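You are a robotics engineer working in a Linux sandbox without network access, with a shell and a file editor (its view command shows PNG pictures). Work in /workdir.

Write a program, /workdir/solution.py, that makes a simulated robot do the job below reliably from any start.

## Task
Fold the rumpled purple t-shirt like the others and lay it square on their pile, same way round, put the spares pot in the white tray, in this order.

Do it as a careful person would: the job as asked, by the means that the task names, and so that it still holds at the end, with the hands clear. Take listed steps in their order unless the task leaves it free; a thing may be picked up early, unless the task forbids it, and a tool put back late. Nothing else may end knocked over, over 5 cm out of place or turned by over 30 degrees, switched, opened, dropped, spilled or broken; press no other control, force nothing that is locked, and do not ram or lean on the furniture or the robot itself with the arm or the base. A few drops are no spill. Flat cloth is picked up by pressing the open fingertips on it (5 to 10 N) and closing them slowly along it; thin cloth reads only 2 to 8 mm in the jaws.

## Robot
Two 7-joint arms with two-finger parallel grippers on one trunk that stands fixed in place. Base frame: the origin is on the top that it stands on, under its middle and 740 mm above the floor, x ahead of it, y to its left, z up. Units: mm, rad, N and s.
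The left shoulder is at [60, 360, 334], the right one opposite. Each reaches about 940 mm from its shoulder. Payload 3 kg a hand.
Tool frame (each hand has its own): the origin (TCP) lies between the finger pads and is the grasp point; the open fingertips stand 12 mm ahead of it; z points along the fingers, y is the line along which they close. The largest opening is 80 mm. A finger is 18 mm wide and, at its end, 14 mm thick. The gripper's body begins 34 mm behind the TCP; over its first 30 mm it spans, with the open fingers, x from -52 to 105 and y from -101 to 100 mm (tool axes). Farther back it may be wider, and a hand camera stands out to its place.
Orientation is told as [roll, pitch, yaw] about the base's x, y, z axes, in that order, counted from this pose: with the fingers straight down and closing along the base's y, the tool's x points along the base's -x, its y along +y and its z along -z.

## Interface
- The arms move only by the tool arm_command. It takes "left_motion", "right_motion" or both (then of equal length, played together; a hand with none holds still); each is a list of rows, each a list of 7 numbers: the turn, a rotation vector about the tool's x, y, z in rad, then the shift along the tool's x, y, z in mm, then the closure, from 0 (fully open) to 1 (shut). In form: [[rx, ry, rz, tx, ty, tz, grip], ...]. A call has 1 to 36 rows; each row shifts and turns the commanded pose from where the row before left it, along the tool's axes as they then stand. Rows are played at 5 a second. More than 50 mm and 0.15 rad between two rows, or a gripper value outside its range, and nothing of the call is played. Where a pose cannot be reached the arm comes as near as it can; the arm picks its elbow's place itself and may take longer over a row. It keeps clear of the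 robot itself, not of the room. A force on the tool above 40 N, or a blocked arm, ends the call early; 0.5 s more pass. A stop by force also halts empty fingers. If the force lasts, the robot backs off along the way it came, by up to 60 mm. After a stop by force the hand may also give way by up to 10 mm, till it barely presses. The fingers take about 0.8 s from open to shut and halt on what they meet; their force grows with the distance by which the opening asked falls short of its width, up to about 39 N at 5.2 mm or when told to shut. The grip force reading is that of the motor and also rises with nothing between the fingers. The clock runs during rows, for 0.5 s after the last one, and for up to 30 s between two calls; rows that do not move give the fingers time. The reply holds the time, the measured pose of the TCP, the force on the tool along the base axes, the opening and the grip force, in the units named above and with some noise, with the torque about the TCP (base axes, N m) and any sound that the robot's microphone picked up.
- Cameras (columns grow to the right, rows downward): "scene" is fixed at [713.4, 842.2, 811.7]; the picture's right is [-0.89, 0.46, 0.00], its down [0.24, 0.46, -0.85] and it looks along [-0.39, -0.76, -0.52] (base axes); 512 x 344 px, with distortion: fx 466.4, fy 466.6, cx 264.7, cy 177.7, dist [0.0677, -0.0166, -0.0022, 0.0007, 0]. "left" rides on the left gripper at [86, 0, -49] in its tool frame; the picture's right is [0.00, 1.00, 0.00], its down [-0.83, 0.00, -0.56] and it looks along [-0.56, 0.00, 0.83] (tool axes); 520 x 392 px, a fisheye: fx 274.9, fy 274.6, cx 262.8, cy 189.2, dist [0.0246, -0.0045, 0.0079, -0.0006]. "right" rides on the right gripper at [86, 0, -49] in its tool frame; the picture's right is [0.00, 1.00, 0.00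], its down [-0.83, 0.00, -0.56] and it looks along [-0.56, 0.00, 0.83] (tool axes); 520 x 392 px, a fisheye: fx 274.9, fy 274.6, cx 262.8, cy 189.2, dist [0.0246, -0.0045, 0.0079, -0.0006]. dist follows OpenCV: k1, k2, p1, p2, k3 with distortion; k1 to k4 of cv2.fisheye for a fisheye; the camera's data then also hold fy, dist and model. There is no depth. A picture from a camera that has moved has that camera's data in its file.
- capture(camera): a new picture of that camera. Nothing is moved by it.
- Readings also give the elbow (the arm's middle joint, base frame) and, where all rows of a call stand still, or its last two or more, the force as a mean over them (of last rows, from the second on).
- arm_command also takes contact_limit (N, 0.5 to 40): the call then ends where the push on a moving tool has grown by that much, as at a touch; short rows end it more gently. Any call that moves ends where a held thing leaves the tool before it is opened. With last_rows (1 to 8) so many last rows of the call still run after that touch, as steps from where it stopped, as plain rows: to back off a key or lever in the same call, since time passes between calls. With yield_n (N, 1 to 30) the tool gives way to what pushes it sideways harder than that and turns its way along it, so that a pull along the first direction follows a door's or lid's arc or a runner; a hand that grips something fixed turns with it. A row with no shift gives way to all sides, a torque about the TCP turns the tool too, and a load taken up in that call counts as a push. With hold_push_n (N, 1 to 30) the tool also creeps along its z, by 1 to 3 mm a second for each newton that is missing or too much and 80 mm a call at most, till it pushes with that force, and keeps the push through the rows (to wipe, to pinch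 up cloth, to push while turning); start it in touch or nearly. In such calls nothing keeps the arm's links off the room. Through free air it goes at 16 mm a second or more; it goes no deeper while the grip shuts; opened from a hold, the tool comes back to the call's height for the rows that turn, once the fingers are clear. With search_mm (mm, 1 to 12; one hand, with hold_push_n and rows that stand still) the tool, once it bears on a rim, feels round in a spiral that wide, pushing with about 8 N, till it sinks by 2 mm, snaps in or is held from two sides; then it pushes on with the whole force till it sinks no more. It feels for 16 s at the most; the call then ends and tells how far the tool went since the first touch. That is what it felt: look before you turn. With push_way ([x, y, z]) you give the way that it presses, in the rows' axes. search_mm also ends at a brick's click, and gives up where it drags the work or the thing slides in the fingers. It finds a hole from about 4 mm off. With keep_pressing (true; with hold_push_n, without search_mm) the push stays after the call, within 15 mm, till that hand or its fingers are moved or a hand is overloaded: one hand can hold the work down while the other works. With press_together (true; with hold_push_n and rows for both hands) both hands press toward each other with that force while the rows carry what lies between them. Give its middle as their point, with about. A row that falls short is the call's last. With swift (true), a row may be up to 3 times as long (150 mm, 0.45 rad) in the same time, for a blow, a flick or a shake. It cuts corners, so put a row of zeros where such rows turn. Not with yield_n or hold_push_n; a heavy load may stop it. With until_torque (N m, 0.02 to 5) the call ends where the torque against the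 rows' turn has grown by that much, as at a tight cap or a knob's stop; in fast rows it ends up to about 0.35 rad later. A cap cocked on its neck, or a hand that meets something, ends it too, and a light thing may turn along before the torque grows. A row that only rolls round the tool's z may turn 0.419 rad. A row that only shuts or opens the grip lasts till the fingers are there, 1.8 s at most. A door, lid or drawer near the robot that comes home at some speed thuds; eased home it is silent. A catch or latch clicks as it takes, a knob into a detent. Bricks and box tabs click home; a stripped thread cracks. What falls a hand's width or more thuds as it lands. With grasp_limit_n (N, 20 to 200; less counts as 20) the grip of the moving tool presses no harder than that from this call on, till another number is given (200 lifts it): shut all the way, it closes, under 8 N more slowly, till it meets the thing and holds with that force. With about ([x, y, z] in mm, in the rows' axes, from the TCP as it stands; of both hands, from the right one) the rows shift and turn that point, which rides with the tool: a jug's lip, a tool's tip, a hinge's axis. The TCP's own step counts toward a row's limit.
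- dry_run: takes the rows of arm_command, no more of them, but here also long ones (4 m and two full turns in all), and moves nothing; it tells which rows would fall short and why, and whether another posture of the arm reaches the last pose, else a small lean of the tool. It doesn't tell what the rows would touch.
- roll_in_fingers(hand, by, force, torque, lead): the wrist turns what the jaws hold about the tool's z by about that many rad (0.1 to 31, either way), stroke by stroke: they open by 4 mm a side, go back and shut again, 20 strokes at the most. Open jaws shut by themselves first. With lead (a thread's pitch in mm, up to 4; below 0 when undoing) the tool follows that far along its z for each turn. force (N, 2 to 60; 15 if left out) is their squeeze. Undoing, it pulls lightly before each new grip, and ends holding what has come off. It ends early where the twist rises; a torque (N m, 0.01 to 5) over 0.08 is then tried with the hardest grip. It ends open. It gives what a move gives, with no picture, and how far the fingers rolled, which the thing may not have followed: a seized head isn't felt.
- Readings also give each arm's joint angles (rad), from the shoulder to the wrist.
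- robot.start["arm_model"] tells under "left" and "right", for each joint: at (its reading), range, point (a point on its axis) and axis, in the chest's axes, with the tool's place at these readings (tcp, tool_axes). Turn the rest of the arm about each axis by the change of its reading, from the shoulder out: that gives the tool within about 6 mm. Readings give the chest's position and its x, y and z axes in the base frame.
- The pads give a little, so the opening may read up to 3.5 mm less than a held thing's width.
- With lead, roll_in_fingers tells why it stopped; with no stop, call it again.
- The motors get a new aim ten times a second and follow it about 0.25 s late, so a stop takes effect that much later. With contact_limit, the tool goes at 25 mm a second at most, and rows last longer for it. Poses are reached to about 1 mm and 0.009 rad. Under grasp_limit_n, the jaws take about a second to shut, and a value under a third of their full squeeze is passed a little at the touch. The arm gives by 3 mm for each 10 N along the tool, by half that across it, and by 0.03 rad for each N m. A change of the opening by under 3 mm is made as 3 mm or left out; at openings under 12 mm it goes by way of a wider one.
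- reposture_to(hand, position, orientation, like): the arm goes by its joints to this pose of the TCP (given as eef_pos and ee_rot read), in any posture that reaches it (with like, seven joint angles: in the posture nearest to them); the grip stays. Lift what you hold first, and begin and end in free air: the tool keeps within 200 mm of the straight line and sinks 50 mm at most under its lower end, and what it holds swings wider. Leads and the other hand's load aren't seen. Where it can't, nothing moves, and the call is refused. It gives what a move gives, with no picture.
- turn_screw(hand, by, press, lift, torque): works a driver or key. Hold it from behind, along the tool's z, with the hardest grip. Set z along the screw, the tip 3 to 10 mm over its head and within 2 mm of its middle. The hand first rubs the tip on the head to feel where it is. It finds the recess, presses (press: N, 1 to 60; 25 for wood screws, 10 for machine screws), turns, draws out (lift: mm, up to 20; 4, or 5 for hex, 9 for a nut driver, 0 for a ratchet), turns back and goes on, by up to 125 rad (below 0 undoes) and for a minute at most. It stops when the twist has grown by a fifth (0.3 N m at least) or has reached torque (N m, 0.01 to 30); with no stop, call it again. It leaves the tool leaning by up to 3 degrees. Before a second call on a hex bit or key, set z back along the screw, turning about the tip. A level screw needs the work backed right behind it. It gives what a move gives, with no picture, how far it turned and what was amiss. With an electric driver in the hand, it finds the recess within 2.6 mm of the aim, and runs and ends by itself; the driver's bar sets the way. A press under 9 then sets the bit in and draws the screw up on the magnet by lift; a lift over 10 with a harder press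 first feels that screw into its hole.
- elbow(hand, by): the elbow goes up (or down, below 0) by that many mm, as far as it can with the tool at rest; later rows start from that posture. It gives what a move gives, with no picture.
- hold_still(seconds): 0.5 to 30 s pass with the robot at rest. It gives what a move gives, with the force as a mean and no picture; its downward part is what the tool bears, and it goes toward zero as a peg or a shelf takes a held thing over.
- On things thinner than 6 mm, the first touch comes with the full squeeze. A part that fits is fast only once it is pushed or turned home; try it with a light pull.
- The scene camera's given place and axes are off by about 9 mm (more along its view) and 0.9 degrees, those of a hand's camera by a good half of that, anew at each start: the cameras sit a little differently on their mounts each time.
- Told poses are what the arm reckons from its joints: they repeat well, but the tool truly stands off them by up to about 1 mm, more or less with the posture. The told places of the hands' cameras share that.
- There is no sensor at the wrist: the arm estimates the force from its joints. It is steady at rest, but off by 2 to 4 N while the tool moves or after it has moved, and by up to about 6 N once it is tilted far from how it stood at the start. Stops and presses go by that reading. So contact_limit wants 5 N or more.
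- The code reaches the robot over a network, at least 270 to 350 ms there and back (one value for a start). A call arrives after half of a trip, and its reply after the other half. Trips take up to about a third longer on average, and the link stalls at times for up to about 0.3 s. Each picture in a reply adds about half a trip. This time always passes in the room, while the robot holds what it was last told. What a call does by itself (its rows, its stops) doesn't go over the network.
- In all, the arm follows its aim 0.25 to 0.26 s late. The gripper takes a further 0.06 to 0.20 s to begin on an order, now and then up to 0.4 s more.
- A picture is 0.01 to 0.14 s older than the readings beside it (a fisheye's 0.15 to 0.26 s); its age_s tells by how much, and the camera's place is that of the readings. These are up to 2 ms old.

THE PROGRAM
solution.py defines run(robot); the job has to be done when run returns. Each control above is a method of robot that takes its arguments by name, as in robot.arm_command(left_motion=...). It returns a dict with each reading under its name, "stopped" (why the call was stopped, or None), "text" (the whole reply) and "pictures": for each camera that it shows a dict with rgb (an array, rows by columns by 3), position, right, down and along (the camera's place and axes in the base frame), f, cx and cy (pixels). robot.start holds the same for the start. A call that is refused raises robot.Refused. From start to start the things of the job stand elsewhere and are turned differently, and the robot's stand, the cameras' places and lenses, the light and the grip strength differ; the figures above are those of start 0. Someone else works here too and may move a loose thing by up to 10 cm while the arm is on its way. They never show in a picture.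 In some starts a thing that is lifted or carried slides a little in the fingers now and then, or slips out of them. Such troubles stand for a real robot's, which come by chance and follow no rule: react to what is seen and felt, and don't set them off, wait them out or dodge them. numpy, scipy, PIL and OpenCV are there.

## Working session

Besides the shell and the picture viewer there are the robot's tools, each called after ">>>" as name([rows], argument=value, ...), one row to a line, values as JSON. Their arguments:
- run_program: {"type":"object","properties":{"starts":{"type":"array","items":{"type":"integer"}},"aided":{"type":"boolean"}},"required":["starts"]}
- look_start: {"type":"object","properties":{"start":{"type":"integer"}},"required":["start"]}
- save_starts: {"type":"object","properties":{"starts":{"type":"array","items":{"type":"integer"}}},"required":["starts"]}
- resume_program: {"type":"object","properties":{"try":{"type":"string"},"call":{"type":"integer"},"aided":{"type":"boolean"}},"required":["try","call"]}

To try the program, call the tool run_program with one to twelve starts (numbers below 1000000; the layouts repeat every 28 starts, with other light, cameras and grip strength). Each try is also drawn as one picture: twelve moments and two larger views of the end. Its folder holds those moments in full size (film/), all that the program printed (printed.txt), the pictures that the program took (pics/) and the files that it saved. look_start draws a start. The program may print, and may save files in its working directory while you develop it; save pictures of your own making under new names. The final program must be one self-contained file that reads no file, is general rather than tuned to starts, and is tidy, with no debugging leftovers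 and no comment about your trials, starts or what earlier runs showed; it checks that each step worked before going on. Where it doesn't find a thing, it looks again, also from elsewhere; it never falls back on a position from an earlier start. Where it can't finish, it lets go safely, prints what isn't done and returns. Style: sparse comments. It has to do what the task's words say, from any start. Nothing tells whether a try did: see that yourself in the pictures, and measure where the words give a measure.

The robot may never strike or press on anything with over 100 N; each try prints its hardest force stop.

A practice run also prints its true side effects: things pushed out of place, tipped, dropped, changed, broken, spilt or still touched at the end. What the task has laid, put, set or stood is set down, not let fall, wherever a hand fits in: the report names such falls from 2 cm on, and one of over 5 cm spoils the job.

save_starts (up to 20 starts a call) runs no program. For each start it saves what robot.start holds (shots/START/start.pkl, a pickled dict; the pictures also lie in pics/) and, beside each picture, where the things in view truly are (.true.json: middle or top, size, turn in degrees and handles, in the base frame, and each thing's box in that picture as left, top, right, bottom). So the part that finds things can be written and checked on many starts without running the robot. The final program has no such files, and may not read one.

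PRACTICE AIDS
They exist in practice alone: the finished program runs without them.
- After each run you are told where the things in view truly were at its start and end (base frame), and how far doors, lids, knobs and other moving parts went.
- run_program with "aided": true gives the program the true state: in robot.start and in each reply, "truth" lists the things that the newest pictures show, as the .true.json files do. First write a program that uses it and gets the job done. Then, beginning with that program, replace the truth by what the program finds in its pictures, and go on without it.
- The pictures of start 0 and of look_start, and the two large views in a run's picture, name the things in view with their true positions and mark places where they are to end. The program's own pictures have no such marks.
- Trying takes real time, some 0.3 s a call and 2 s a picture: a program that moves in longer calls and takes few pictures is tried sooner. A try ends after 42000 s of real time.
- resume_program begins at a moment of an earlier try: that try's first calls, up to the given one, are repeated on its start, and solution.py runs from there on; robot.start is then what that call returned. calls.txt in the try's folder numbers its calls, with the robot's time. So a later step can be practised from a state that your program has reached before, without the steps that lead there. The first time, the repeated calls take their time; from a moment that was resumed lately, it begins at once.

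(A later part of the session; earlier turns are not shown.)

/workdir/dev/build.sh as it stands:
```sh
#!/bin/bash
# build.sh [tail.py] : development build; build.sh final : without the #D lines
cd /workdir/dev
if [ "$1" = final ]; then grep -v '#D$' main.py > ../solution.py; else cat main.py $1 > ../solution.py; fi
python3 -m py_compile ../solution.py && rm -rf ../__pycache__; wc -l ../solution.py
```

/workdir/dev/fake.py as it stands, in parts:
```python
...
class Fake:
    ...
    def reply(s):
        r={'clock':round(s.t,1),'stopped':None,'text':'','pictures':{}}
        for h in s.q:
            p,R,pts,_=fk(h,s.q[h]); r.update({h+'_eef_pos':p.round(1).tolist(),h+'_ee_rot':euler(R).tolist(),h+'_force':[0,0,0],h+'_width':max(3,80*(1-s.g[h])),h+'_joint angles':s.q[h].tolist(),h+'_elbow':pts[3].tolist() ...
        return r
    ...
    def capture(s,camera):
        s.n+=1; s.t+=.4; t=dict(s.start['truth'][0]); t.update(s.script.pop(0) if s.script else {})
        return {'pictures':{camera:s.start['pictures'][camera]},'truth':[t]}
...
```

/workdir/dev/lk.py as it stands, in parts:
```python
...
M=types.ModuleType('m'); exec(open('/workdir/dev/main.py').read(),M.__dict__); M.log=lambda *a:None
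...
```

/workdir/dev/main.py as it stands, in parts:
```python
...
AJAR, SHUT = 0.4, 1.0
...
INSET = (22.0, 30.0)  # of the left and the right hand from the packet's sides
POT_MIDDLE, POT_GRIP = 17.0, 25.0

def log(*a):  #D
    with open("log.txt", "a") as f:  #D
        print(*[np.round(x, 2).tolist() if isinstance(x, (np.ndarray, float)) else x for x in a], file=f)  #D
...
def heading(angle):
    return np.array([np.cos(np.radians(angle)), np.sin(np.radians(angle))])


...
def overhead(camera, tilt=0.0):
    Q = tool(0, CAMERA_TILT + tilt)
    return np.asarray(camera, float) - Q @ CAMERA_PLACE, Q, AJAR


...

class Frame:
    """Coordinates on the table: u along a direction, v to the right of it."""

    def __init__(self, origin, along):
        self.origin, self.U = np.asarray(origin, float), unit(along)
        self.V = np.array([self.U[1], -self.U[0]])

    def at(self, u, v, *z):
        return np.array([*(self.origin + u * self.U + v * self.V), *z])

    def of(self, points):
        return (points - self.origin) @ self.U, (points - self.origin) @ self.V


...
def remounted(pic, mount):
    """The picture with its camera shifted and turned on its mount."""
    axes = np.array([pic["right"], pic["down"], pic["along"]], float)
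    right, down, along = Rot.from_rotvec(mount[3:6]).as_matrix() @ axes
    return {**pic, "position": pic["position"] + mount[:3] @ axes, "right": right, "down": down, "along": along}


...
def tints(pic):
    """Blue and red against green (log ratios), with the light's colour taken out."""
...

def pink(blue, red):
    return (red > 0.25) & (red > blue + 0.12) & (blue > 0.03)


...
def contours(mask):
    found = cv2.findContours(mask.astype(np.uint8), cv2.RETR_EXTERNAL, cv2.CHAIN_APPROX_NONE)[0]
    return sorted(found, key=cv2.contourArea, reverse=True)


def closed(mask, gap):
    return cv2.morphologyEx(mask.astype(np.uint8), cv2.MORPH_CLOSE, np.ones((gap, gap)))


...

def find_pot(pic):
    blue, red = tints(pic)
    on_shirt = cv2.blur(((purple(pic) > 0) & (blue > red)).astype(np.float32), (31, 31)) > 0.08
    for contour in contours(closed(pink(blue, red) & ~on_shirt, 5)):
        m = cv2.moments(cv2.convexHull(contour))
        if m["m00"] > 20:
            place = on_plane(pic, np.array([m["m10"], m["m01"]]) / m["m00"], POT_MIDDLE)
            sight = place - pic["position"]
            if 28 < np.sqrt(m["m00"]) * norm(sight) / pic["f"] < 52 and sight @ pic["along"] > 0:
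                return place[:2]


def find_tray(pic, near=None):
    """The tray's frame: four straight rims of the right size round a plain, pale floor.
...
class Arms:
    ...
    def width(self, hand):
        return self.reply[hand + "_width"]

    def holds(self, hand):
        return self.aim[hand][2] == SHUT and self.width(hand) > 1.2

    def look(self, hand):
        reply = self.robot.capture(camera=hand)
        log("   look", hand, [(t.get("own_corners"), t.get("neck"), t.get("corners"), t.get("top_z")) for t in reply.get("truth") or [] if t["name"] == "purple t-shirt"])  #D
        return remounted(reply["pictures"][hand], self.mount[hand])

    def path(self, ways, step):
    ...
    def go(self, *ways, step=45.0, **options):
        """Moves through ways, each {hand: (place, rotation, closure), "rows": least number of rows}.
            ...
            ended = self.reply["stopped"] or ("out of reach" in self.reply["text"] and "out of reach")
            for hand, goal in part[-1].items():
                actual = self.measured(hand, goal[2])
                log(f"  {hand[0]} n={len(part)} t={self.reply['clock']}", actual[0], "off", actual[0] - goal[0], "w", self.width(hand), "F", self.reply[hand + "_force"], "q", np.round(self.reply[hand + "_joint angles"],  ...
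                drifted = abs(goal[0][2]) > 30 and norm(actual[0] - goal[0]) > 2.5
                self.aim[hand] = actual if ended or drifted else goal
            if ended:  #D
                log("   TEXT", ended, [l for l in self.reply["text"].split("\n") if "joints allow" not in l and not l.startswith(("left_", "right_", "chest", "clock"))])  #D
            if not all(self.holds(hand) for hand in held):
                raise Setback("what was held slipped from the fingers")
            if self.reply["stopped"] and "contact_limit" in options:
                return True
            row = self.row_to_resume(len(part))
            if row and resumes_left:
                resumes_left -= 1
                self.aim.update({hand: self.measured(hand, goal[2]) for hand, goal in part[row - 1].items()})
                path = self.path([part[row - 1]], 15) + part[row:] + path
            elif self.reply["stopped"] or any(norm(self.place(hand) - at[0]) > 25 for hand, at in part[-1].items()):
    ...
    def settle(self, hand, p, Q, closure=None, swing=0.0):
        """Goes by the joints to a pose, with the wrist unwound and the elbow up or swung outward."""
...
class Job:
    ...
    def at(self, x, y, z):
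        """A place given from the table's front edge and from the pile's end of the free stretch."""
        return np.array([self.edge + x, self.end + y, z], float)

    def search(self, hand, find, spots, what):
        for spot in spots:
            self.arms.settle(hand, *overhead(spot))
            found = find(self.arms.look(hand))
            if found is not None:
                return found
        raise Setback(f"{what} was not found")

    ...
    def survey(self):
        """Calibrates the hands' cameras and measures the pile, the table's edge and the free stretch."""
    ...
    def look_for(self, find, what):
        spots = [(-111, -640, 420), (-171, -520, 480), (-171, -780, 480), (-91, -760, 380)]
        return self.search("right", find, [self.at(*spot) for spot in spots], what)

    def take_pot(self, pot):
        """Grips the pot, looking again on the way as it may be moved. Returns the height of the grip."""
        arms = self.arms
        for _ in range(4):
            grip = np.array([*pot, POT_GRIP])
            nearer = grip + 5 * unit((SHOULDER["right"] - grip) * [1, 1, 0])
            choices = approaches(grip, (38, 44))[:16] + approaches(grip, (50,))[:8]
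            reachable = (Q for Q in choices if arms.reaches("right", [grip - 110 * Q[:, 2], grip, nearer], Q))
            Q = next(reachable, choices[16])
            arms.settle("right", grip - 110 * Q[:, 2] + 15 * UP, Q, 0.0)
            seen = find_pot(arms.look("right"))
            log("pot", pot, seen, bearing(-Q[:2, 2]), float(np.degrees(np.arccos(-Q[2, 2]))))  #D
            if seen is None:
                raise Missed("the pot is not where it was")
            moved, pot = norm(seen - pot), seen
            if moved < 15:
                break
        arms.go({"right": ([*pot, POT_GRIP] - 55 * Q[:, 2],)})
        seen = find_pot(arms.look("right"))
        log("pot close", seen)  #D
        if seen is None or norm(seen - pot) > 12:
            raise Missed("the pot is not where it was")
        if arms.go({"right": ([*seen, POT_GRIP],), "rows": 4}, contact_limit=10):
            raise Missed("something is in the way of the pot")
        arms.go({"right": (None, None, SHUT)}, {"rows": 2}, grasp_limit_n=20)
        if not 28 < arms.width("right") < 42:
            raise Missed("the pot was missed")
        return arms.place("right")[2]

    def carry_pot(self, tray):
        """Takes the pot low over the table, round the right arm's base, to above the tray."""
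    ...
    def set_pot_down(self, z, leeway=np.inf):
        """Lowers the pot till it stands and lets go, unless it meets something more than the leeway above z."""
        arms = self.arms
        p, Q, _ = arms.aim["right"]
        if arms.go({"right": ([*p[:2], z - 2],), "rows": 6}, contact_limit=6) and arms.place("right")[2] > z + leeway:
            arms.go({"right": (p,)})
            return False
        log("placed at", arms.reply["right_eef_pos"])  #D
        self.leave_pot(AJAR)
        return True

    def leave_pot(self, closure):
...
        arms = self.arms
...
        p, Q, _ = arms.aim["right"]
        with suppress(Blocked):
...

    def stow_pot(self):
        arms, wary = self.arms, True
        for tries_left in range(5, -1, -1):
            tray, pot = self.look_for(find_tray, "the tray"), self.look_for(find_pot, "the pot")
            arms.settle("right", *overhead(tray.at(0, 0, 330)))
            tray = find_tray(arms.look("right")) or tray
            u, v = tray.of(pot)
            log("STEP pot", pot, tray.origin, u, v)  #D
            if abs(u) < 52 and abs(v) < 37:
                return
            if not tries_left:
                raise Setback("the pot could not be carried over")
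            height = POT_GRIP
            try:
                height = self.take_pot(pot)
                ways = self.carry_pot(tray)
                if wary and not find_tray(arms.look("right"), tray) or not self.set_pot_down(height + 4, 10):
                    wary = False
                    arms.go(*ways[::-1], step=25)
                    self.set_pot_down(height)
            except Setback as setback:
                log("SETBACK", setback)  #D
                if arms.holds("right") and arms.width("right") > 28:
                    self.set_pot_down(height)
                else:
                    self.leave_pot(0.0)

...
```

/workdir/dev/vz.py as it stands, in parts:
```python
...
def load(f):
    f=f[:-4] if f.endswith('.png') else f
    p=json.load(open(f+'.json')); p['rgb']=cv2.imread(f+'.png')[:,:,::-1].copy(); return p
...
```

```bash
cd /workdir/dev; python3 - <<'EOF'
s=open('main.py').read()
def sub(old,new):
    global s
    assert s.count(old)==1,old; s=s.replace(old,new)
sub('''def pink(blue, red):
    return (red > 0.25) & (red > blue + 0.12) & (blue > 0.03)''','''def pink(blue, red, depth=1.0):
    return (red > 0.25 * depth) & (red > blue + 0.12 * depth) & (blue > 0.03)''')
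sub('''def find_pot(pic):
    blue, red = tints(pic)''','''def find_pot(pic):
    """Where the pot stands. From straight above, only a pale ring shows round its label."""
    blue, red = tints(pic)''')
sub('''    for contour in contours(closed(pink(blue, red) & ~on_shirt, 5)):
        m =''','''    for contour in (c for depth in (1.0, 0.6, 0.4) for c in contours(closed(pink(blue, red, depth) & ~on_shirt, 5))):
        m =''')
sub('''POT_MIDDLE, POT_GRIP = 17.0, 25.0''','''POT_MIDDLE, POT_GRIP, GRIP_OVER_RIM = 17.0, 25.0, 39.0
TRAY_HALF = np.array([65.0, 50.0])''')
sub('''class Frame:
''','''class Frame:
''')
sub('''    def take_pot(self, pot):
        """Grips the pot, looking again on the way as it may be moved. Returns the height of the grip."""
        arms = self.arms
        for _ in range(4):
            grip = np.array([*pot, POT_GRIP])
''','''    def take_pot(self, pot, tray):
        """Grips the pot, looking again on the way as it may be moved. Returns the height of the grip."""
        arms = self.arms

        def grip_at(place, Q):
            fingers = tray.of(place + np.linspace(-45, 45, 7)[:, None] * Q[:2, 1])
            clear = (np.abs(fingers).T - TRAY_HALF).max(1).min() > 18
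            return np.array([*place, POT_GRIP if clear else GRIP_OVER_RIM])
        for _ in range(4):
            grip = np.array([*pot, POT_GRIP])
''')
sub('''arms.go({"right": ([*pot, POT_GRIP] - 55 * Q[:, 2],)})''','''arms.go({"right": (grip_at(pot, Q) - 55 * Q[:, 2],)})''')
sub('''arms.go({"right": ([*seen, POT_GRIP],), "rows": 4}''','''arms.go({"right": (grip_at(seen, Q),), "rows": 4}''')
sub('''height = self.take_pot(pot)''','''height = self.take_pot(pot, tray)''')
sub('''            u, v = tray.of(pot)
            log("STEP pot", pot, tray.origin, u, v)  #D
            if abs(u) < 52 and abs(v) < 37:
                return
''','''            log("STEP pot", pot, tray.origin, *tray.of(pot))  #D
            if (np.abs(tray.of(pot)) < TRAY_HALF - 26).all():
                return
''')
sub('''            if not all(self.holds(hand) for hand in held):
''','''            if not all(self.holds(hand) for hand in held) or "held thing left" in (self.reply["stopped"] or ""):
''')
sub('''                if arms.holds("right") and arms.width("right") > 28:
                    self.set_pot_down(height)''','''                if isinstance(setback, Blocked) and arms.holds("right"):
                    self.set_pot_down(height)''')
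open('main.py','w').write(s)
EOF
grep -h "held thing left" ../runs/0[4-7]*/log.txt | cut -c1-70 | sort | uniq -c; grep -l "held thing left" ../runs/0[4-7]*/log.txt; sed -n '/^def find_tray/,/^def largest/p' main.py
cat > /tmp/t.py <<'EOF'
import sys; sys.path.insert(0,'/workdir/dev')
from lk import *
def one(d):
    t=open(d+'/log.txt').read(); out=[]
    if 'STEP pot' not in t: return out
    pot=np.array(eval(re.search(r"STEP pot (\[.*?\])",t)[1])); m=np.array(eval(re.search(r"mount (.*)",t)[1])['left'])
    for f in [f for f in sorted(glob.glob(d+'/pics/*_left.png')) if '/000_' not in f][:4]:
        p=vz.load(f); p=M.remounted({k:(np.array(v) if isinstance(v,list) else v) for k,v in p.items()},m); x=M.find_pot(p)
        out.append((f,None if x is None else np.linalg.norm(x-pot)))
    return out
from multiprocessing import Pool
R=sum(Pool(2).map(one,sorted(glob.glob('/workdir/runs/058_*')+glob.glob('/workdir/runs/06[89]_*')+glob.glob('/workdir/runs/070_*'))),[])
print(len(R),sum(r[1] is None for r in R),[r for r in R if r[1] and r[1]>25])
EOF
python3 /tmp/t.py
```

```text
      1    TEXT stopped in row 4 (right hand): the held thing left the tool; t
      2    TEXT stopped in row 6 (right hand): the held thing left the tool; t
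      2    TEXT stopped in row 7 (right hand): the held thing left the tool; t
      1 SETBACK a move ended early (stopped in row 4 (right hand): the held th
      2 SETBACK a move ended early (stopped in row 6 (right hand): the held th
      2 SETBACK a move ended early (stopped in row 7 (right hand): the held th
../runs/041_start14/log.txt
../runs/055_start60/log.txt
../runs/055_start78/log.txt
../runs/070_start123/log.txt
../runs/070_start124/log.txt
def find_tray(pic, near=None):
    """The tray's frame: four straight rims of the right size round a plain, pale floor.

    Near a known frame, two rims will do.
    """
    blue, red = tints(pic)
    pale = (np.abs(blue) < 0.2) & (np.abs(red) < 0.2)
    pale = cv2.erode(from_above(pic, pale * past_gripper(pic), 20), np.ones((9, 9))) > 0.9
    by_pot = cv2.dilate(from_above(pic, pink(blue, red), 20), np.ones((25, 25))) > 0.5
    level = cv2.GaussianBlur(from_above(pic, brightness(pic), 20), (0, 0), 1.3)
    slope = np.stack(np.gradient(level), -1) * pale[..., None]
    X, Y = np.meshgrid(GRID_X[::2], GRID_Y[::2], indexing="ij")

    def halved(image):
        return np.pad(cv2.resize(image.astype(np.float32), X.shape[::-1], interpolation=cv2.INTER_AREA), 45)

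    def mean_at(image, offsets):
        corners = np.round(np.array(offsets) / 2).astype(int) + 45
        return sum(image[i:i + X.shape[0], j:j + X.shape[1]] for i, j in corners) / len(offsets)

    busy = halved((np.minimum(norm(slope, axis=2) / 0.02, 1) + ~pale) * ~by_pot)
    best, tray = 0.38 if near else 0.55, None
    for angle in [bearing(near.U)] if near else range(0, 180, 4):
        f, steps = Frame((0, 0), heading(angle)), np.linspace(-1, 1, 7)
        rim = halved(np.clip((np.abs(slope @ f.U) - np.abs(slope @ f.V)) / 0.015, -1, 1))
        rim = cv2.GaussianBlur(rim, (0, 0), 1)
        sides = [mean_at(rim, [f.at(u, 34 * t) for t in steps]) for u in (-62, 62)]
        sides += [-mean_at(rim, [f.at(48 * t, v) for t in steps]) for v in (-47, 47)]
        if near:
            sides = [np.maximum(*sides[:2]), np.maximum(*sides[2:])]
        floor = mean_at(busy, [f.at(u, v) for u in (-32, 0, 32) for v in (-18, 0, 18)])
        score = (np.mean(sides, 0) + np.min(sides, 0) - floor) / 2
        if near:
            score *= np.hypot(X - near.origin[0], Y - near.origin[1]) < 12
        if score.max() > best:
            best, tray = score.max(), Frame((X.flat[score.argmax()], Y.flat[score.argmax()]), f.U)
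    log("   tray", float(best), tray and tray.origin)  #D
    return tray


def largest_cloth(pic):
188 85 []
```

```bash
cd /workdir/dev; python3 - <<'EOF'
s=open('main.py').read()
def sub(old,new):
    global s
    assert s.count(old)==1,old; s=s.replace(old,new)
sub('self.leave_pot(AJAR)','self.leave_pot()')
sub('self.leave_pot(0.0)','self.leave_pot()')
sub('def leave_pot(self, closure):','def leave_pot(self):')
sub('''        arms.go({"right": (None, None, closure)}, {"rows": 2})
        p, Q, _''','''        arms.go({"right": (None, None, np.clip(1 - (arms.width("right") + 11) / 80, 0, AJAR))}, {"rows": 2})
        p, Q, _''')
open('main.py','w').write(s)
EOF
cat > tail_rim.py <<'EOF'


def run(robot):
    job = Job(robot); job.survey(); arms = job.arms
    rng = np.random.default_rng(int(abs(robot.start["left_eef_pos"][0]) * 10))
    def state(tag):
        arms.settle("right", *overhead(job.at(-111, -640, 420)))
        T = {t["name"]: t for t in robot.capture(camera="right")["truth"]}
        tr, po = T.get("white tray"), T.get("spares pot")
        uv = tr and po and np.round(Frame(tr["centre"][:2], heading(tr["yaw"])).of(np.array(po["centre"][:2]))).tolist()
        log("TEST", tag, "uv", uv, "pot", po and (po["centre"], po["tilt"]), "tray", tr and (tr["centre"], tr["yaw"], tr["tilt"]))
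    for k in range(4):
        try:
            tray, pot = job.look_for(find_tray, "the tray"), job.look_for(find_pot, "the pot")
            arms.settle("right", *overhead(tray.at(0, 0, 330)))
            tray = find_tray(arms.look("right")) or tray
            off = rng.choice([-22, -12, -5, 3, 10, 22, 35])
            cands = [tray.at(s * (63 + off), rng.uniform(-20, 20)) for s in (-1, 1)] + [tray.at(rng.uniform(-30, 30), s * (48 + off)) for s in (-1, 1)]
            cands = sorted(cands, key=lambda c: norm(c - [120, -150]))[:2]
            goal = cands[rng.integers(2)]
            job.take_pot(pot, tray)
            job.carry_pot(Frame(goal, tray.U))
            arms.go({"right": (None, None, 0.0)}, {"rows": 2})
            job.leave_pot()
            state("dropped %d" % off)
            job.stow_pot()
        except Setback as e:
            log("TEST FAILED", e)
            job.leave_pot()
        state("stowed")
EOF
./build.sh tail_rim.py
```

```text
1139 ../solution.py
```

>>> run_program(starts=[26,23,9,11], aided=true)

```text
start 26: the program ran to its end; ended at 243 s after 156 calls; force stops 0; side effects: none; picture: runs/071_start26/film.png
truly, at the start (base frame, mm): purple t-shirt middle [224.0, 30.0, 22.0], its own corners (two of the hem, then the upper outer ends) [[273.0, 56.0, 3.0], [220.0, 24.0, 2.0], [188.0, 91.0, 1.0], [273.0, -83.0, 2.0]], the middle of its top edge [179.0, -7.0, 2.0], 22% lying open; spares pot middle [143.0, -218.0, 17.0], turned -126.0 degrees; order tray top [268.0, -215.0, 4.0], turned -52.0 degrees; white tray middle [268.0, -215.0, 11.0], turned -52.0 degrees
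truly, at the end (base frame, mm): purple t-shirt middle [224.0, 30.0, 22.0], its own corners (two of the hem, then the upper outer ends) [[273.0, 56.0, 3.0], [220.0, 24.0, 2.0], [188.0, 91.0, 1.0], [273.0, -83.0, 2.0]], the middle of its top edge [179.0, -7.0, 2.0], 22% lying open; spares pot middle [266.0, -216.0, 21.0], turned -159.0 degrees; order tray top [266.0, -215.0, 4.0], turned -51.0 degrees; folded purple t-shirt middle [275.0, 485.0, 31.0], turned 91.0 degrees; folded purple t-shirt middle [265.0, 481.0, 10.0], turned 89.0 degrees; white tray middle [266.0, -215.0, 11.0], turned -51.0 degrees

start 23: the program ran to its end; ended at 308 s after 206 calls; force stops 0; side effects: none; picture: runs/071_start23/film.png
truly, at the start (base frame, mm): purple t-shirt middle [216.0, 87.0, 22.0], its own corners (two of the hem, then the upper outer ends) [[269.0, 103.0, 3.0], [211.0, 82.0, 2.0], [192.0, 153.0, 1.0], [244.0, -33.0, 2.0]], the middle of its top edge [165.0, 59.0, 2.0], 22% lying open; spares pot middle [146.0, -230.0, 17.0], turned 54.0 degrees; order tray top [189.0, -124.0, 4.0], turned 172.0 degrees; white tray middle [189.0, -124.0, 11.0], turned 172.0 degrees
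truly, at the end (base frame, mm): purple t-shirt middle [216.0, 87.0, 22.0], its own corners (two of the hem, then the upper outer ends) [[269.0, 103.0, 3.0], [211.0, 82.0, 2.0], [192.0, 153.0, 1.0], [244.0, -33.0, 2.0]], the middle of its top edge [165.0, 59.0, 2.0], 22% lying open; spares pot middle [181.0, -125.0, 21.0], turned 111.0 degrees; order tray top [189.0, -124.0, 4.0], turned 172.0 degrees; folded purple t-shirt middle [275.0, 485.0, 31.0], turned 91.0 degrees; folded purple t-shirt middle [265.0, 481.0, 10.0], turned 89.0 degrees; white tray middle [189.0, -124.0, 11.0], turned 172.0 degrees

start 9: the program ran to its end; ended at 424 s after 438 calls; force stops 0; side effects: order pot is still touched; spares pot was let fall 4 cm into its place; picture: runs/071_start9/film.png
truly, at the start (base frame, mm): purple t-shirt middle [305.0, 34.0, 22.0], its own corners (two of the hem, then the upper outer ends) [[354.0, 60.0, 3.0], [301.0, 28.0, 2.0], [269.0, 95.0, 1.0], [354.0, -79.0, 2.0]], the middle of its top edge [261.0, -3.0, 2.0], 22% lying open; spares pot middle [95.0, -211.0, 17.0], turned -94.0 degrees; order tray top [231.0, -282.0, 4.0], turned 91.0 degrees; white tray middle [231.0, -282.0, 11.0], turned 91.0 degrees
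truly, at the end (base frame, mm): purple t-shirt middle [305.0, 34.0, 22.0], its own corners (two of the hem, then the upper outer ends) [[354.0, 60.0, 3.0], [301.0, 28.0, 2.0], [269.0, 95.0, 1.0], [354.0, -79.0, 2.0]], the middle of its top edge [261.0, -3.0, 2.0], 22% lying open; spares pot middle [157.0, -300.0, 18.0], turned 154.0 degrees; order tray top [235.0, -282.0, 4.0], turned 91.0 degrees; folded purple t-shirt middle [275.0, 485.0, 31.0], turned 91.0 degrees; folded purple t-shirt middle [265.0, 481.0, 10.0], turned 89.0 degrees; white tray middle [235.0, -282.0, 11.0], turned 91.0 degrees

start 11: the program ran to its end; ended at 138 s after 87 calls; force stops 0; side effects: none; picture: runs/071_start11/film.png
truly, at the start (base frame, mm): purple t-shirt middle [235.0, 48.0, 22.0], its own corners (two of the hem, then the upper outer ends) [[290.0, 53.0, 3.0], [229.0, 44.0, 2.0], [225.0, 118.0, 1.0], [237.0, -75.0, 1.0]], the middle of its top edge [180.0, 31.0, 2.0], 22% lying open; spares pot middle [147.0, -187.0, 17.0], turned 108.0 degrees; order tray top [281.0, -292.0, 4.0], turned 59.0 degrees; white tray middle [281.0, -292.0, 11.0], turned 59.0 degrees
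truly, at the end (base frame, mm): purple t-shirt middle [235.0, 48.0, 22.0], its own corners (two of the hem, then the upper outer ends) [[290.0, 53.0, 3.0], [229.0, 44.0, 2.0], [225.0, 118.0, 1.0], [237.0, -75.0, 1.0]], the middle of its top edge [180.0, 31.0, 2.0], 22% lying open; spares pot middle [324.0, -244.0, 39.0], turned 69.0 degrees; order tray top [281.0, -292.0, 4.0], turned 59.0 degrees; folded purple t-shirt middle [275.0, 485.0, 31.0], turned 91.0 degrees; folded purple t-shirt middle [265.0, 481.0, 10.0], turned 89.0 degrees; white tray middle [281.0, -292.0, 11.0], turned 59.0 degrees
```

```bash
cd /workdir/runs; for n in 26 23 9 11; do echo "== $n"; grep "^TEST\|^SETBACK\|STEP pot" 071_start$n/log.txt | cut -c1-150; done
```

```text
== 26
TEST FAILED the pot is not where it was
TEST stowed uv [-9.0, 104.0] pot ([180.0, -272.0, 17.0], 0) tray ([268.0, -215.0, 11.0], -52.0, 0)
TEST dropped 10 uv [-27.0, 104.0] pot ([169.0, -258.0, 18.0], 88) tray ([268.0, -215.0, 11.0], -52.0, 0)
STEP pot [171.97, -259.31] [268.0, -216.0] 24.99 -102.34
STEP pot [270.87, -216.34] [266.0, -218.0] -1.69 4.86
TEST stowed uv [3.0, -3.0] pot ([272.0, -216.0, 22.0], 89) tray ([268.0, -215.0, 11.0], -52.0, 0)
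TEST dropped -22 uv [-37.0, -16.0] pot ([255.0, -176.0, 22.0], 88) tray ([266.0, -215.0, 11.0], -51.0, 0)
STEP pot [253.09, -176.04] [264.0, -216.0] 37.0 18.63
TEST stowed uv [-37.0, -16.0] pot ([255.0, -176.0, 22.0], 88) tray ([266.0, -215.0, 11.0], -51.0, 0)
TEST dropped 10 uv [13.0, 86.0] pot ([207.0, -279.0, 17.0], 180) tray ([266.0, -215.0, 11.0], -51.0, 0)
STEP pot [210.3, -278.18] [266.0, -216.0] -14.71 -82.17
STEP pot [267.2, -216.69] [264.0, -216.0] -2.51 2.09
TEST stowed uv [1.0, 1.0] pot ([266.0, -216.0, 21.0], 180) tray ([266.0, -215.0, 11.0], -51.0, 0)
== 23
TEST dropped 35 uv [90.0, -2.0] pot ([100.0, -114.0, 17.0], 0) tray ([189.0, -124.0, 11.0], 172.0, 0)
STEP pot [97.69, -112.2] [196.0, -128.0] 99.56 1.96
STEP pot [189.8, -124.64] [190.0, -128.0] 0.66 3.3
TEST stowed uv [-3.0, -4.0] pot ([191.0, -128.0, 21.0], 0) tray ([189.0, -124.0, 11.0], 172.0, 0)
TEST dropped 3 uv [-28.0, -107.0] pot ([202.0, -234.0, 18.0], 88) tray ([189.0, -124.0, 11.0], 172.0, 0)
STEP pot [203.86, -234.31] [190.0, -128.0] -28.53 -103.35
STEP pot [199.41, -125.7] [190.0, -128.0] -9.0 3.58
TEST stowed uv [-11.0, -5.0] pot ([199.0, -130.0, 22.0], 88) tray ([189.0, -124.0, 11.0], 172.0, 0)
TEST dropped 3 uv [92.0, 55.0] pot ([106.0, -57.0, 17.0], 0) tray ([189.0, -124.0, 11.0], 172.0, 0)
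STEP pot [105.39, -54.71] [188.0, -126.0] 91.73 59.1
STEP pot [182.56, -122.96] [184.0, -126.0] 2.04 2.67
TEST stowed uv [5.0, -3.0] pot ([184.0, -126.0, 21.0], 0) tray ([189.0, -124.0, 11.0], 172.0, 0)
TEST dropped 35 uv [102.0, -10.0] pot ([87.0, -120.0, 17.0], 0) tray ([189.0, -124.0, 11.0], 172.0, 0)
STEP pot [87.87, -119.24] [186.0, -126.0] 98.12 -6.96
STEP pot [180.12, -122.58] [182.0, -126.0] 2.34 3.12
TEST stowed uv [8.0, -2.0] pot ([181.0, -125.0, 21.0], 0) tray ([189.0, -124.0, 11.0], 172.0, 0)
== 9
TEST dropped 10 uv [-3.0, -82.0] pot ([152.0, -286.0, 18.0], 89) tray ([234.0, -282.0, 11.0], 91.0, 0)
STEP pot [151.66, -286.47] [240.0, -286.0] 2.62 -88.3
STEP pot [149.19, -279.35] [238.0, -286.0] 9.74 -88.53
STEP pot [226.69, -290.54] [238.0, -286.0] -4.93 -11.15
TEST stowed uv [-7.0, -7.0] pot ([227.0, -289.0, 21.0], 180) tray ([234.0, -282.0, 11.0], 91.0, 0)
TEST dropped 10 uv [-12.0, -76.0] pot ([159.0, -295.0, 18.0], 89) tray ([235.0, -282.0, 11.0], 91.0, 0)
STEP pot [159.22, -297.82] [240.0, -286.0] -9.0 -81.14
SETBACK the pot was missed
STEP pot [157.6, -299.81] [238.0, -286.0] -11.0 -80.83
SETBACK the pot was missed
STEP pot [157.53, -300.48] [240.0, -286.0] -11.59 -82.92
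SETBACK the pot was missed
STEP pot [157.63, -301.14] [240.0, -286.0] -12.25 -82.85
SETBACK the pot was missed
STEP pot [157.17, -301.8] [240.0, -284.0] -14.9 -83.4
SETBACK the pot was missed
STEP pot [157.81, -302.03] [240.0, -284.0] -15.15 -82.77
TEST FAILED the pot could not be carried over
TEST stowed uv [-17.0, -78.0] pot ([157.0, -300.0, 18.0], 88) tray ([235.0, -282.0, 11.0], 91.0, 0)
TEST FAILED the pot was missed
TEST stowed uv [-17.0, -78.0] pot ([157.0, -300.0, 18.0], 88) tray ([235.0, -282.0, 11.0], 91.0, 0)
TEST FAILED the pot was missed
TEST stowed uv [-17.0, -78.0] pot ([157.0, -300.0, 18.0], 88) tray ([235.0, -282.0, 11.0], 91.0, 0)
== 11
TEST dropped 3 uv [63.0, 12.0] pot ([324.0, -244.0, 39.0], 0) tray ([281.0, -292.0, 11.0], 59.0, 0)
TEST FAILED the tray was not found
TEST stowed uv [63.0, 12.0] pot ([324.0, -244.0, 39.0], 0) tray ([281.0, -292.0, 11.0], 59.0, 0)
TEST FAILED the tray was not found
TEST stowed uv [63.0, 12.0] pot ([324.0, -244.0, 39.0], 0) tray ([281.0, -292.0, 11.0], 59.0, 0)
TEST FAILED the tray was not found
TEST stowed uv [63.0, 12.0] pot ([324.0, -244.0, 39.0], 0) tray ([281.0, -292.0, 11.0], 59.0, 0)
TEST FAILED the tray was not found
TEST stowed uv [63.0, 12.0] pot ([324.0, -244.0, 39.0], 0) tray ([281.0, -292.0, 11.0], 59.0, 0)
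```

```bash
cd /workdir/runs; grep -B5 "^SETBACK the pot was missed" 071_start9/log.txt | grep -v look | sed 's/ off \[[^]]*\]//' | cut -c1-150 | head -24; grep -A2 "pot close" 071_start*/log.txt | grep " n=3" | sed 's/.*start\([0-9]*\).* t=\S* \(\[[^]]*\]\).* w \(\S*\).*/\1 \2 \3/' | tr '\n' ';'
```

```text
pot close [162.18, -295.01]
  r n=4 t=205.9 [172.6, -293.5, 33.5] w 80.0 F [-2.0, 0.2, 0.5] q [0.3, 0.2, 0.1, 2.9, 0.2, 0.8, 0.0]
   TEXT out of reach ["right hand out of reach, approached as far as the arm can: row 4 (row 4: the arm would meet the robot's body; short by 13.0 mm 
  r n=3 t=212.1 [177.1, -291.1, 37.4] w 20.8 F [7.4, 8.7, 11.8] q [0.3, 0.2, 0.1, 2.9, 0.2, 0.9, 0.0]
SETBACK the pot was missed
--
pot close [159.81, -297.04]
  r n=4 t=238.7 [173.2, -294.7, 36.9] w 79.6 F [-0.5, -0.5, 1.0] q [0.3, 0.2, 0.0, 2.9, 0.2, 0.9, 0.0]
   TEXT out of reach ["right hand out of reach, approached as far as the arm can: row 3 (row 3: the arm would meet the robot's body; short by 4.0 mm a
  r n=3 t=242.8 [178.9, -291.6, 39.6] w 14.6 F [8.5, 9.0, 10.1] q [0.3, 0.2, 0.0, 2.9, 0.2, 0.9, 0.0]
SETBACK the pot was missed
--
pot close [160.23, -298.36]
  r n=4 t=270.2 [174.3, -296.0, 37.8] w 80.0 F [-0.7, -1.0, 0.6] q [0.3, 0.2, 0.1, 2.9, 0.2, 0.9, 0.0]
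   TEXT out of reach ["right hand out of reach, approached as far as the arm can: row 3 (row 3: the arm would meet the robot's body; short by 5.0 mm a
  r n=3 t=276.4 [179.4, -292.2, 40.0] w 14.2 F [5.2, 13.0, 11.7] q [0.3, 0.2, 0.1, 2.9, 0.2, 0.9, 0.0]
SETBACK the pot was missed
--
pot close [160.09, -298.72]
  r n=4 t=304.3 [174.5, -296.6, 37.6] w 79.8 F [-0.4, -0.2, 0.0] q [0.3, 0.2, 0.0, 2.9, 0.2, 0.9, 0.0]
   TEXT out of reach ["right hand out of reach, approached as far as the arm can: row 3 (row 3: the arm would meet the robot's body; short by 5.0 mm a
  r n=3 t=307.9 [178.9, -292.8, 39.7] w 15.6 F [5.2, 12.7, 12.0] q [0.3, 0.2, 0.0, 2.9, 0.2, 0.9, 0.0]
SETBACK the pot was missed
--
11 [147.7, -187.0, 24.9] 37.1;23 [149.4, -229.7, 24.7] 36.2;23 [104.2, -115.1, 25.1] 35.8;23 [195.0, -128.0, 38.8] 35.8;23 [205.4, -233.6, 38.9] 39.7;23 [202.7, -130.7, 39.4] 32.6;23 [110.1, -57.9, 39.1] 35.8;23 [188.2, -127.6, 38.9] 35.8;23 [91.3, -121.0, 25.2] 36.2;26 [170.1, -194.4, 64.9] 79.9;26 [179.2, -271.6, 25.5] 37.0;26 [167.5, -257.6, 25.2] 35.5;26 [270.8, -215.1, 38.6] 34.4;26 [253.8, -175.3, 38.7] 34.8;26 [206.1, -277.8, 25.0] 35.9;9 [97.5, -208.0, 24.9] 36.1;9 [234.9, -290.2, 39.0] 34.6;
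```

```bash
cd /workdir/dev; python3 - <<'EOF'
s=open('main.py').read()
def sub(old,new):
    global s
    assert s.count(old)==1,old; s=s.replace(old,new)
sub('''        arms, wary = self.arms, True
        for tries_left in range(5, -1, -1):
            tray, pot = self.look_for(find_tray, "the tray"), self.look_for(find_pot, "the pot")
''','''        arms, tray, wary = self.arms, None, True
        for tries_left in range(5, -1, -1):
            tray = self.look_for(lambda pic: find_tray(pic) or tray and find_tray(pic, tray), "the tray")
            pot = self.look_for(find_pot, "the pot")
''')
open('main.py','w').write(s)
EOF
sed -n '/def look_for/,/def let_go/p' main.py; awk 'length>120 && !/#D$/' main.py; cp main.py main_072.py; ./build.sh
```

```text
    def look_for(self, find, what):
        spots = [(-111, -640, 420), (-171, -520, 480), (-171, -780, 480), (-91, -760, 380)]
        return self.search("right", find, [self.at(*spot) for spot in spots], what)

    def take_pot(self, pot, tray):
        """Grips the pot, looking again on the way as it may be moved. Returns the height of the grip."""
        arms = self.arms

        def grip_at(place, Q):
            fingers = tray.of(place + np.linspace(-45, 45, 7)[:, None] * Q[:2, 1])
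            clear = (np.abs(fingers).T - TRAY_HALF).max(1).min() > 18
            return np.array([*place, POT_GRIP if clear else GRIP_OVER_RIM])
        for _ in range(4):
            grip = np.array([*pot, POT_GRIP])
            nearer = grip + 5 * unit((SHOULDER["right"] - grip) * [1, 1, 0])
            choices = approaches(grip, (38, 44))[:16] + approaches(grip, (50,))[:8]
            reachable = (Q for Q in choices if arms.reaches("right", [grip - 110 * Q[:, 2], grip, nearer], Q))
            Q = next(reachable, choices[16])
            arms.settle("right", grip - 110 * Q[:, 2] + 15 * UP, Q, 0.0)
            seen = find_pot(arms.look("right"))
            log("pot", pot, seen, bearing(-Q[:2, 2]), float(np.degrees(np.arccos(-Q[2, 2]))))  #D
            if seen is None:
                raise Missed("the pot is not where it was")
            moved, pot = norm(seen - pot), seen
            if moved < 15:
                break
        arms.go({"right": (grip_at(pot, Q) - 55 * Q[:, 2],)})
        seen = find_pot(arms.look("right"))
        log("pot close", seen)  #D
        if seen is None or norm(seen - pot) > 12:
            raise Missed("the pot is not where it was")
        if arms.go({"right": (grip_at(seen, Q),), "rows": 4}, contact_limit=10):
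            raise Missed("something is in the way of the pot")
        arms.go({"right": (None, None, SHUT)}, {"rows": 2}, grasp_limit_n=20)
        if not 28 < arms.width("right") < 42:
            raise Missed("the pot was missed")
        return arms.place("right")[2]

    def carry_pot(self, tray):
        """Takes the pot low over the table, round the right arm's base, to above the tray."""
        start, Q0, _ = self.arms.aim["right"]
        goal = tray.at(0, 0, start[2] + 36)
        base, Q1 = SHOULDER["right"], approaches(goal, (38,))[0]
        (r0, a0), (r1, a1) = ((norm((p - base)[:2]), bearing(p - base)) for p in (start, goal))
        twist, ways = Rot.from_matrix(Q0.T @ Q1).as_rotvec(), []
        for t in np.linspace(0, 1, 9):
            radius = max(r0 + t * (r1 - r0), min(235, r0 + 400 * t, r1 + 400 * (1 - t)))
            place = base[:2] + radius * heading(a0 + t * (a1 - a0))
            z = np.interp(norm(place - tray.origin), (180, 230), (goal[2], start[2] + 14))
            ways.append({"right": ([*place, z], Q0 @ Rot.from_rotvec(t * twist).as_matrix())})
        self.arms.go(*ways, step=25)
        return ways

    def set_pot_down(self, z, leeway=np.inf):
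        """Lowers the pot till it stands and lets go, unless it meets something more than the leeway above z."""
        arms = self.arms
        p, Q, _ = arms.aim["right"]
        if arms.go({"right": ([*p[:2], z - 2],), "rows": 6}, contact_limit=6) and arms.place("right")[2] > z + leeway:
            arms.go({"right": (p,)})
            return False
        log("placed at", arms.reply["right_eef_pos"])  #D
        self.leave_pot()
        return True

    def leave_pot(self):
        """Opens the fingers and takes them up and forward, which keeps the elbow off the wall."""
        arms = self.arms
        arms.go({"right": (None, None, np.clip(1 - (arms.width("right") + 11) / 80, 0, AJAR))}, {"rows": 2})
        p, Q, _ = arms.aim["right"]
        with suppress(Blocked):
            arms.go({"right": (p - 15 * Q[:, 2] + 25 * UP,), "rows": 3}, {"right": (p - 35 * Q[:, 2] + 45 * UP,)},
                    {"right": (p - 90 * Q[:, 2] + [80, 0, 70],)})

    def stow_pot(self):
        arms, tray, wary = self.arms, None, True
        for tries_left in range(5, -1, -1):
            tray = self.look_for(lambda pic: find_tray(pic) or tray and find_tray(pic, tray), "the tray")
            pot = self.look_for(find_pot, "the pot")
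            arms.settle("right", *overhead(tray.at(0, 0, 330)))
            tray = find_tray(arms.look("right")) or tray
            log("STEP pot", pot, tray.origin, *tray.of(pot))  #D
            if (np.abs(tray.of(pot)) < TRAY_HALF - 26).all():
                return
            if not tries_left:
                raise Setback("the pot could not be carried over")
            height = POT_GRIP
            try:
                height = self.take_pot(pot, tray)
                ways = self.carry_pot(tray)
                if wary and not find_tray(arms.look("right"), tray) or not self.set_pot_down(height + 4, 10):
                    wary = False
                    arms.go(*ways[::-1], step=25)
                    self.set_pot_down(height)
            except Setback as setback:
                log("SETBACK", setback)  #D
                if isinstance(setback, Blocked) and arms.holds("right"):
                    self.set_pot_down(height)
                else:
                    self.leave_pot()

    def let_go(self):
1110 ../solution.py
```

>>> run_program(starts=[131,132,133,134,135,136,137,138,139,140,141,142])

```text
start 131: the simulator could not run this start; take another

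start 132: the simulator could not run this start; take another

start 133: the simulator could not run this start; take another

start 134: the simulator could not run this start; take another

start 135: the simulator could not run this start; take another

start 136: the simulator could not run this start; take another

start 137: the simulator could not run this start; take another

start 138: the simulator could not run this start; take another

start 139: the simulator could not run this start; take another

start 140: the simulator could not run this start; take another

start 141: the simulator could not run this start; take another

start 142: the simulator could not run this start; take another
```

```bash
cd /workdir; ls -d runs/07* | tail -16; ls runs/072_start131 2>/dev/null; python3 -c "
import importlib.util as u
s=u.spec_from_file_location('s','/workdir/solution.py'); m=u.module_from_spec(s); s.loader.exec_module(m); print('imports fine', m.run)"; rm -rf __pycache__; df -h /workdir /tmp | cat; du -sh runs; free -m; ps aux --sort=-%cpu | head -5 | cut -c1-160
```

```text
runs/071_start11
runs/071_start23
runs/071_start26
runs/071_start9
runs/072_start131
runs/072_start132
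runs/072_start133
runs/072_start134
runs/072_start135
runs/072_start136
runs/072_start137
runs/072_start138
runs/072_start139
runs/072_start140
runs/072_start141
runs/072_start142
log.txt
pics
printed.txt
solution.py
imports fine <function run at 0x7fef10572ca0>
Filesystem      Size  Used Avail Use% Mounted on
/dev/vda        252G  2.8G   79G   4% /
/dev/vda        252G  2.8G   79G   4% /
1.2G	runs
               total        used        free      shared  buff/cache   available
Mem:            3984         394        3525          13         292        3589
Swap:              0           0           0
USER       PID %CPU %MEM    VSZ   RSS TTY      STAT START   TIME COMMAND
root      2434  0.4  0.0      0     0 ?        I    14:24   2:15 [kdamond.0]
root         1  0.3  0.3  65672 13536 ?        S<Ll 14:19   1:51 /process_api --firecracker-init --addr 0.0.0.0:2024 --max-ws-buffer-size 32768 --block-local-co
root      8926  0.0  0.0      0     0 ?        I    21:20   0:00 [kworker/0:1-events]
```

```bash
cd /workdir/runs; for d in 072_*; do echo "$d $(stat -c %y $d/log.txt | cut -c12-19) lines $(wc -l < $d/log.txt) $(grep STEP $d/log.txt | tail -1) | $(tail -1 $d/log.txt | cut -c1-90) | $(tail -2 $d/printed.txt | tr '\n' ' ' | cut -c1-200)"; done
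```

```text
072_start131 22:02:14 lines 88 STEP fold_far_side |   r n=3 t=135.3 [469.3, -363.6, 50.2] off [0.3, -0.05, 0.2] w 30.3 F [0.6, 1.2, -2.6] q [- | 
072_start132 22:03:25 lines 89 STEP fold_far_side |   r n=35 t=134.1 [363.7, -35.0, 26.3] off [-0.13, -0.39, 0.3] w 2.7 F [-0.8, -0.2, -0.1] q | 
072_start133 22:02:23 lines 103 STEP fold_in_half |   r n=10 t=153.0 [277.3, -22.9, 45.1] off [-0.37, -0.16, 0.1] w 42.6 F [-0.4, 0.9, -0.9] q | 
072_start134 22:03:33 lines 95 STEP fold_in_half | STEP fold_in_half | 
072_start135 22:02:05 lines 89 STEP fold_far_side | far fold 65.41 86.66 release -106.35 -43.87 | 
072_start136 22:03:09 lines 89 STEP fold_far_side |   r n=35 t=136.3 [352.2, -346.7, 26.8] off [0.18, 0.05, 0.8] w 2.8 F [-0.9, -0.1, -0.8] q  | 
072_start137 22:02:40 lines 90 STEP fold_far_side | far fold 53.49 73.0 release -113.85 -63.91 | 
072_start138 22:03:21 lines 103 STEP fold_in_half |   r n=10 t=152.3 [278.6, -36.7, 45.2] off [0.2, -0.32, 0.2] w 43.0 F [0.1, -2.1, -0.4] q [ | 
072_start139 22:01:21 lines 87 STEP fold_far_side | far fold 58.32 75.32 release -109.42 -60.74 | 
072_start140 22:03:18 lines 89 STEP fold_far_side |   r n=35 t=135.0 [353.2, -41.0, 27.0] off [0.06, -0.34, 1.0] w 2.8 F [-0.8, -0.3, 0.1] q [ | 
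072_start141 22:03:36 lines 90 STEP fold_far_side |   l n=3 t=136.5 [325.2, 305.3, 102.5] off [-0.06, -0.05, -0.55] w 39.7 F [1.5, -1.1, 0.6]  | 
072_start142 22:03:36 lines 93 STEP fold_far_side |   r n=7 t=138.7 [428.1, -127.8, 140.8] off [0.1, -0.86, 0.8] w 39.8 F [1.9, -1.0, -0.3] q  | 
```

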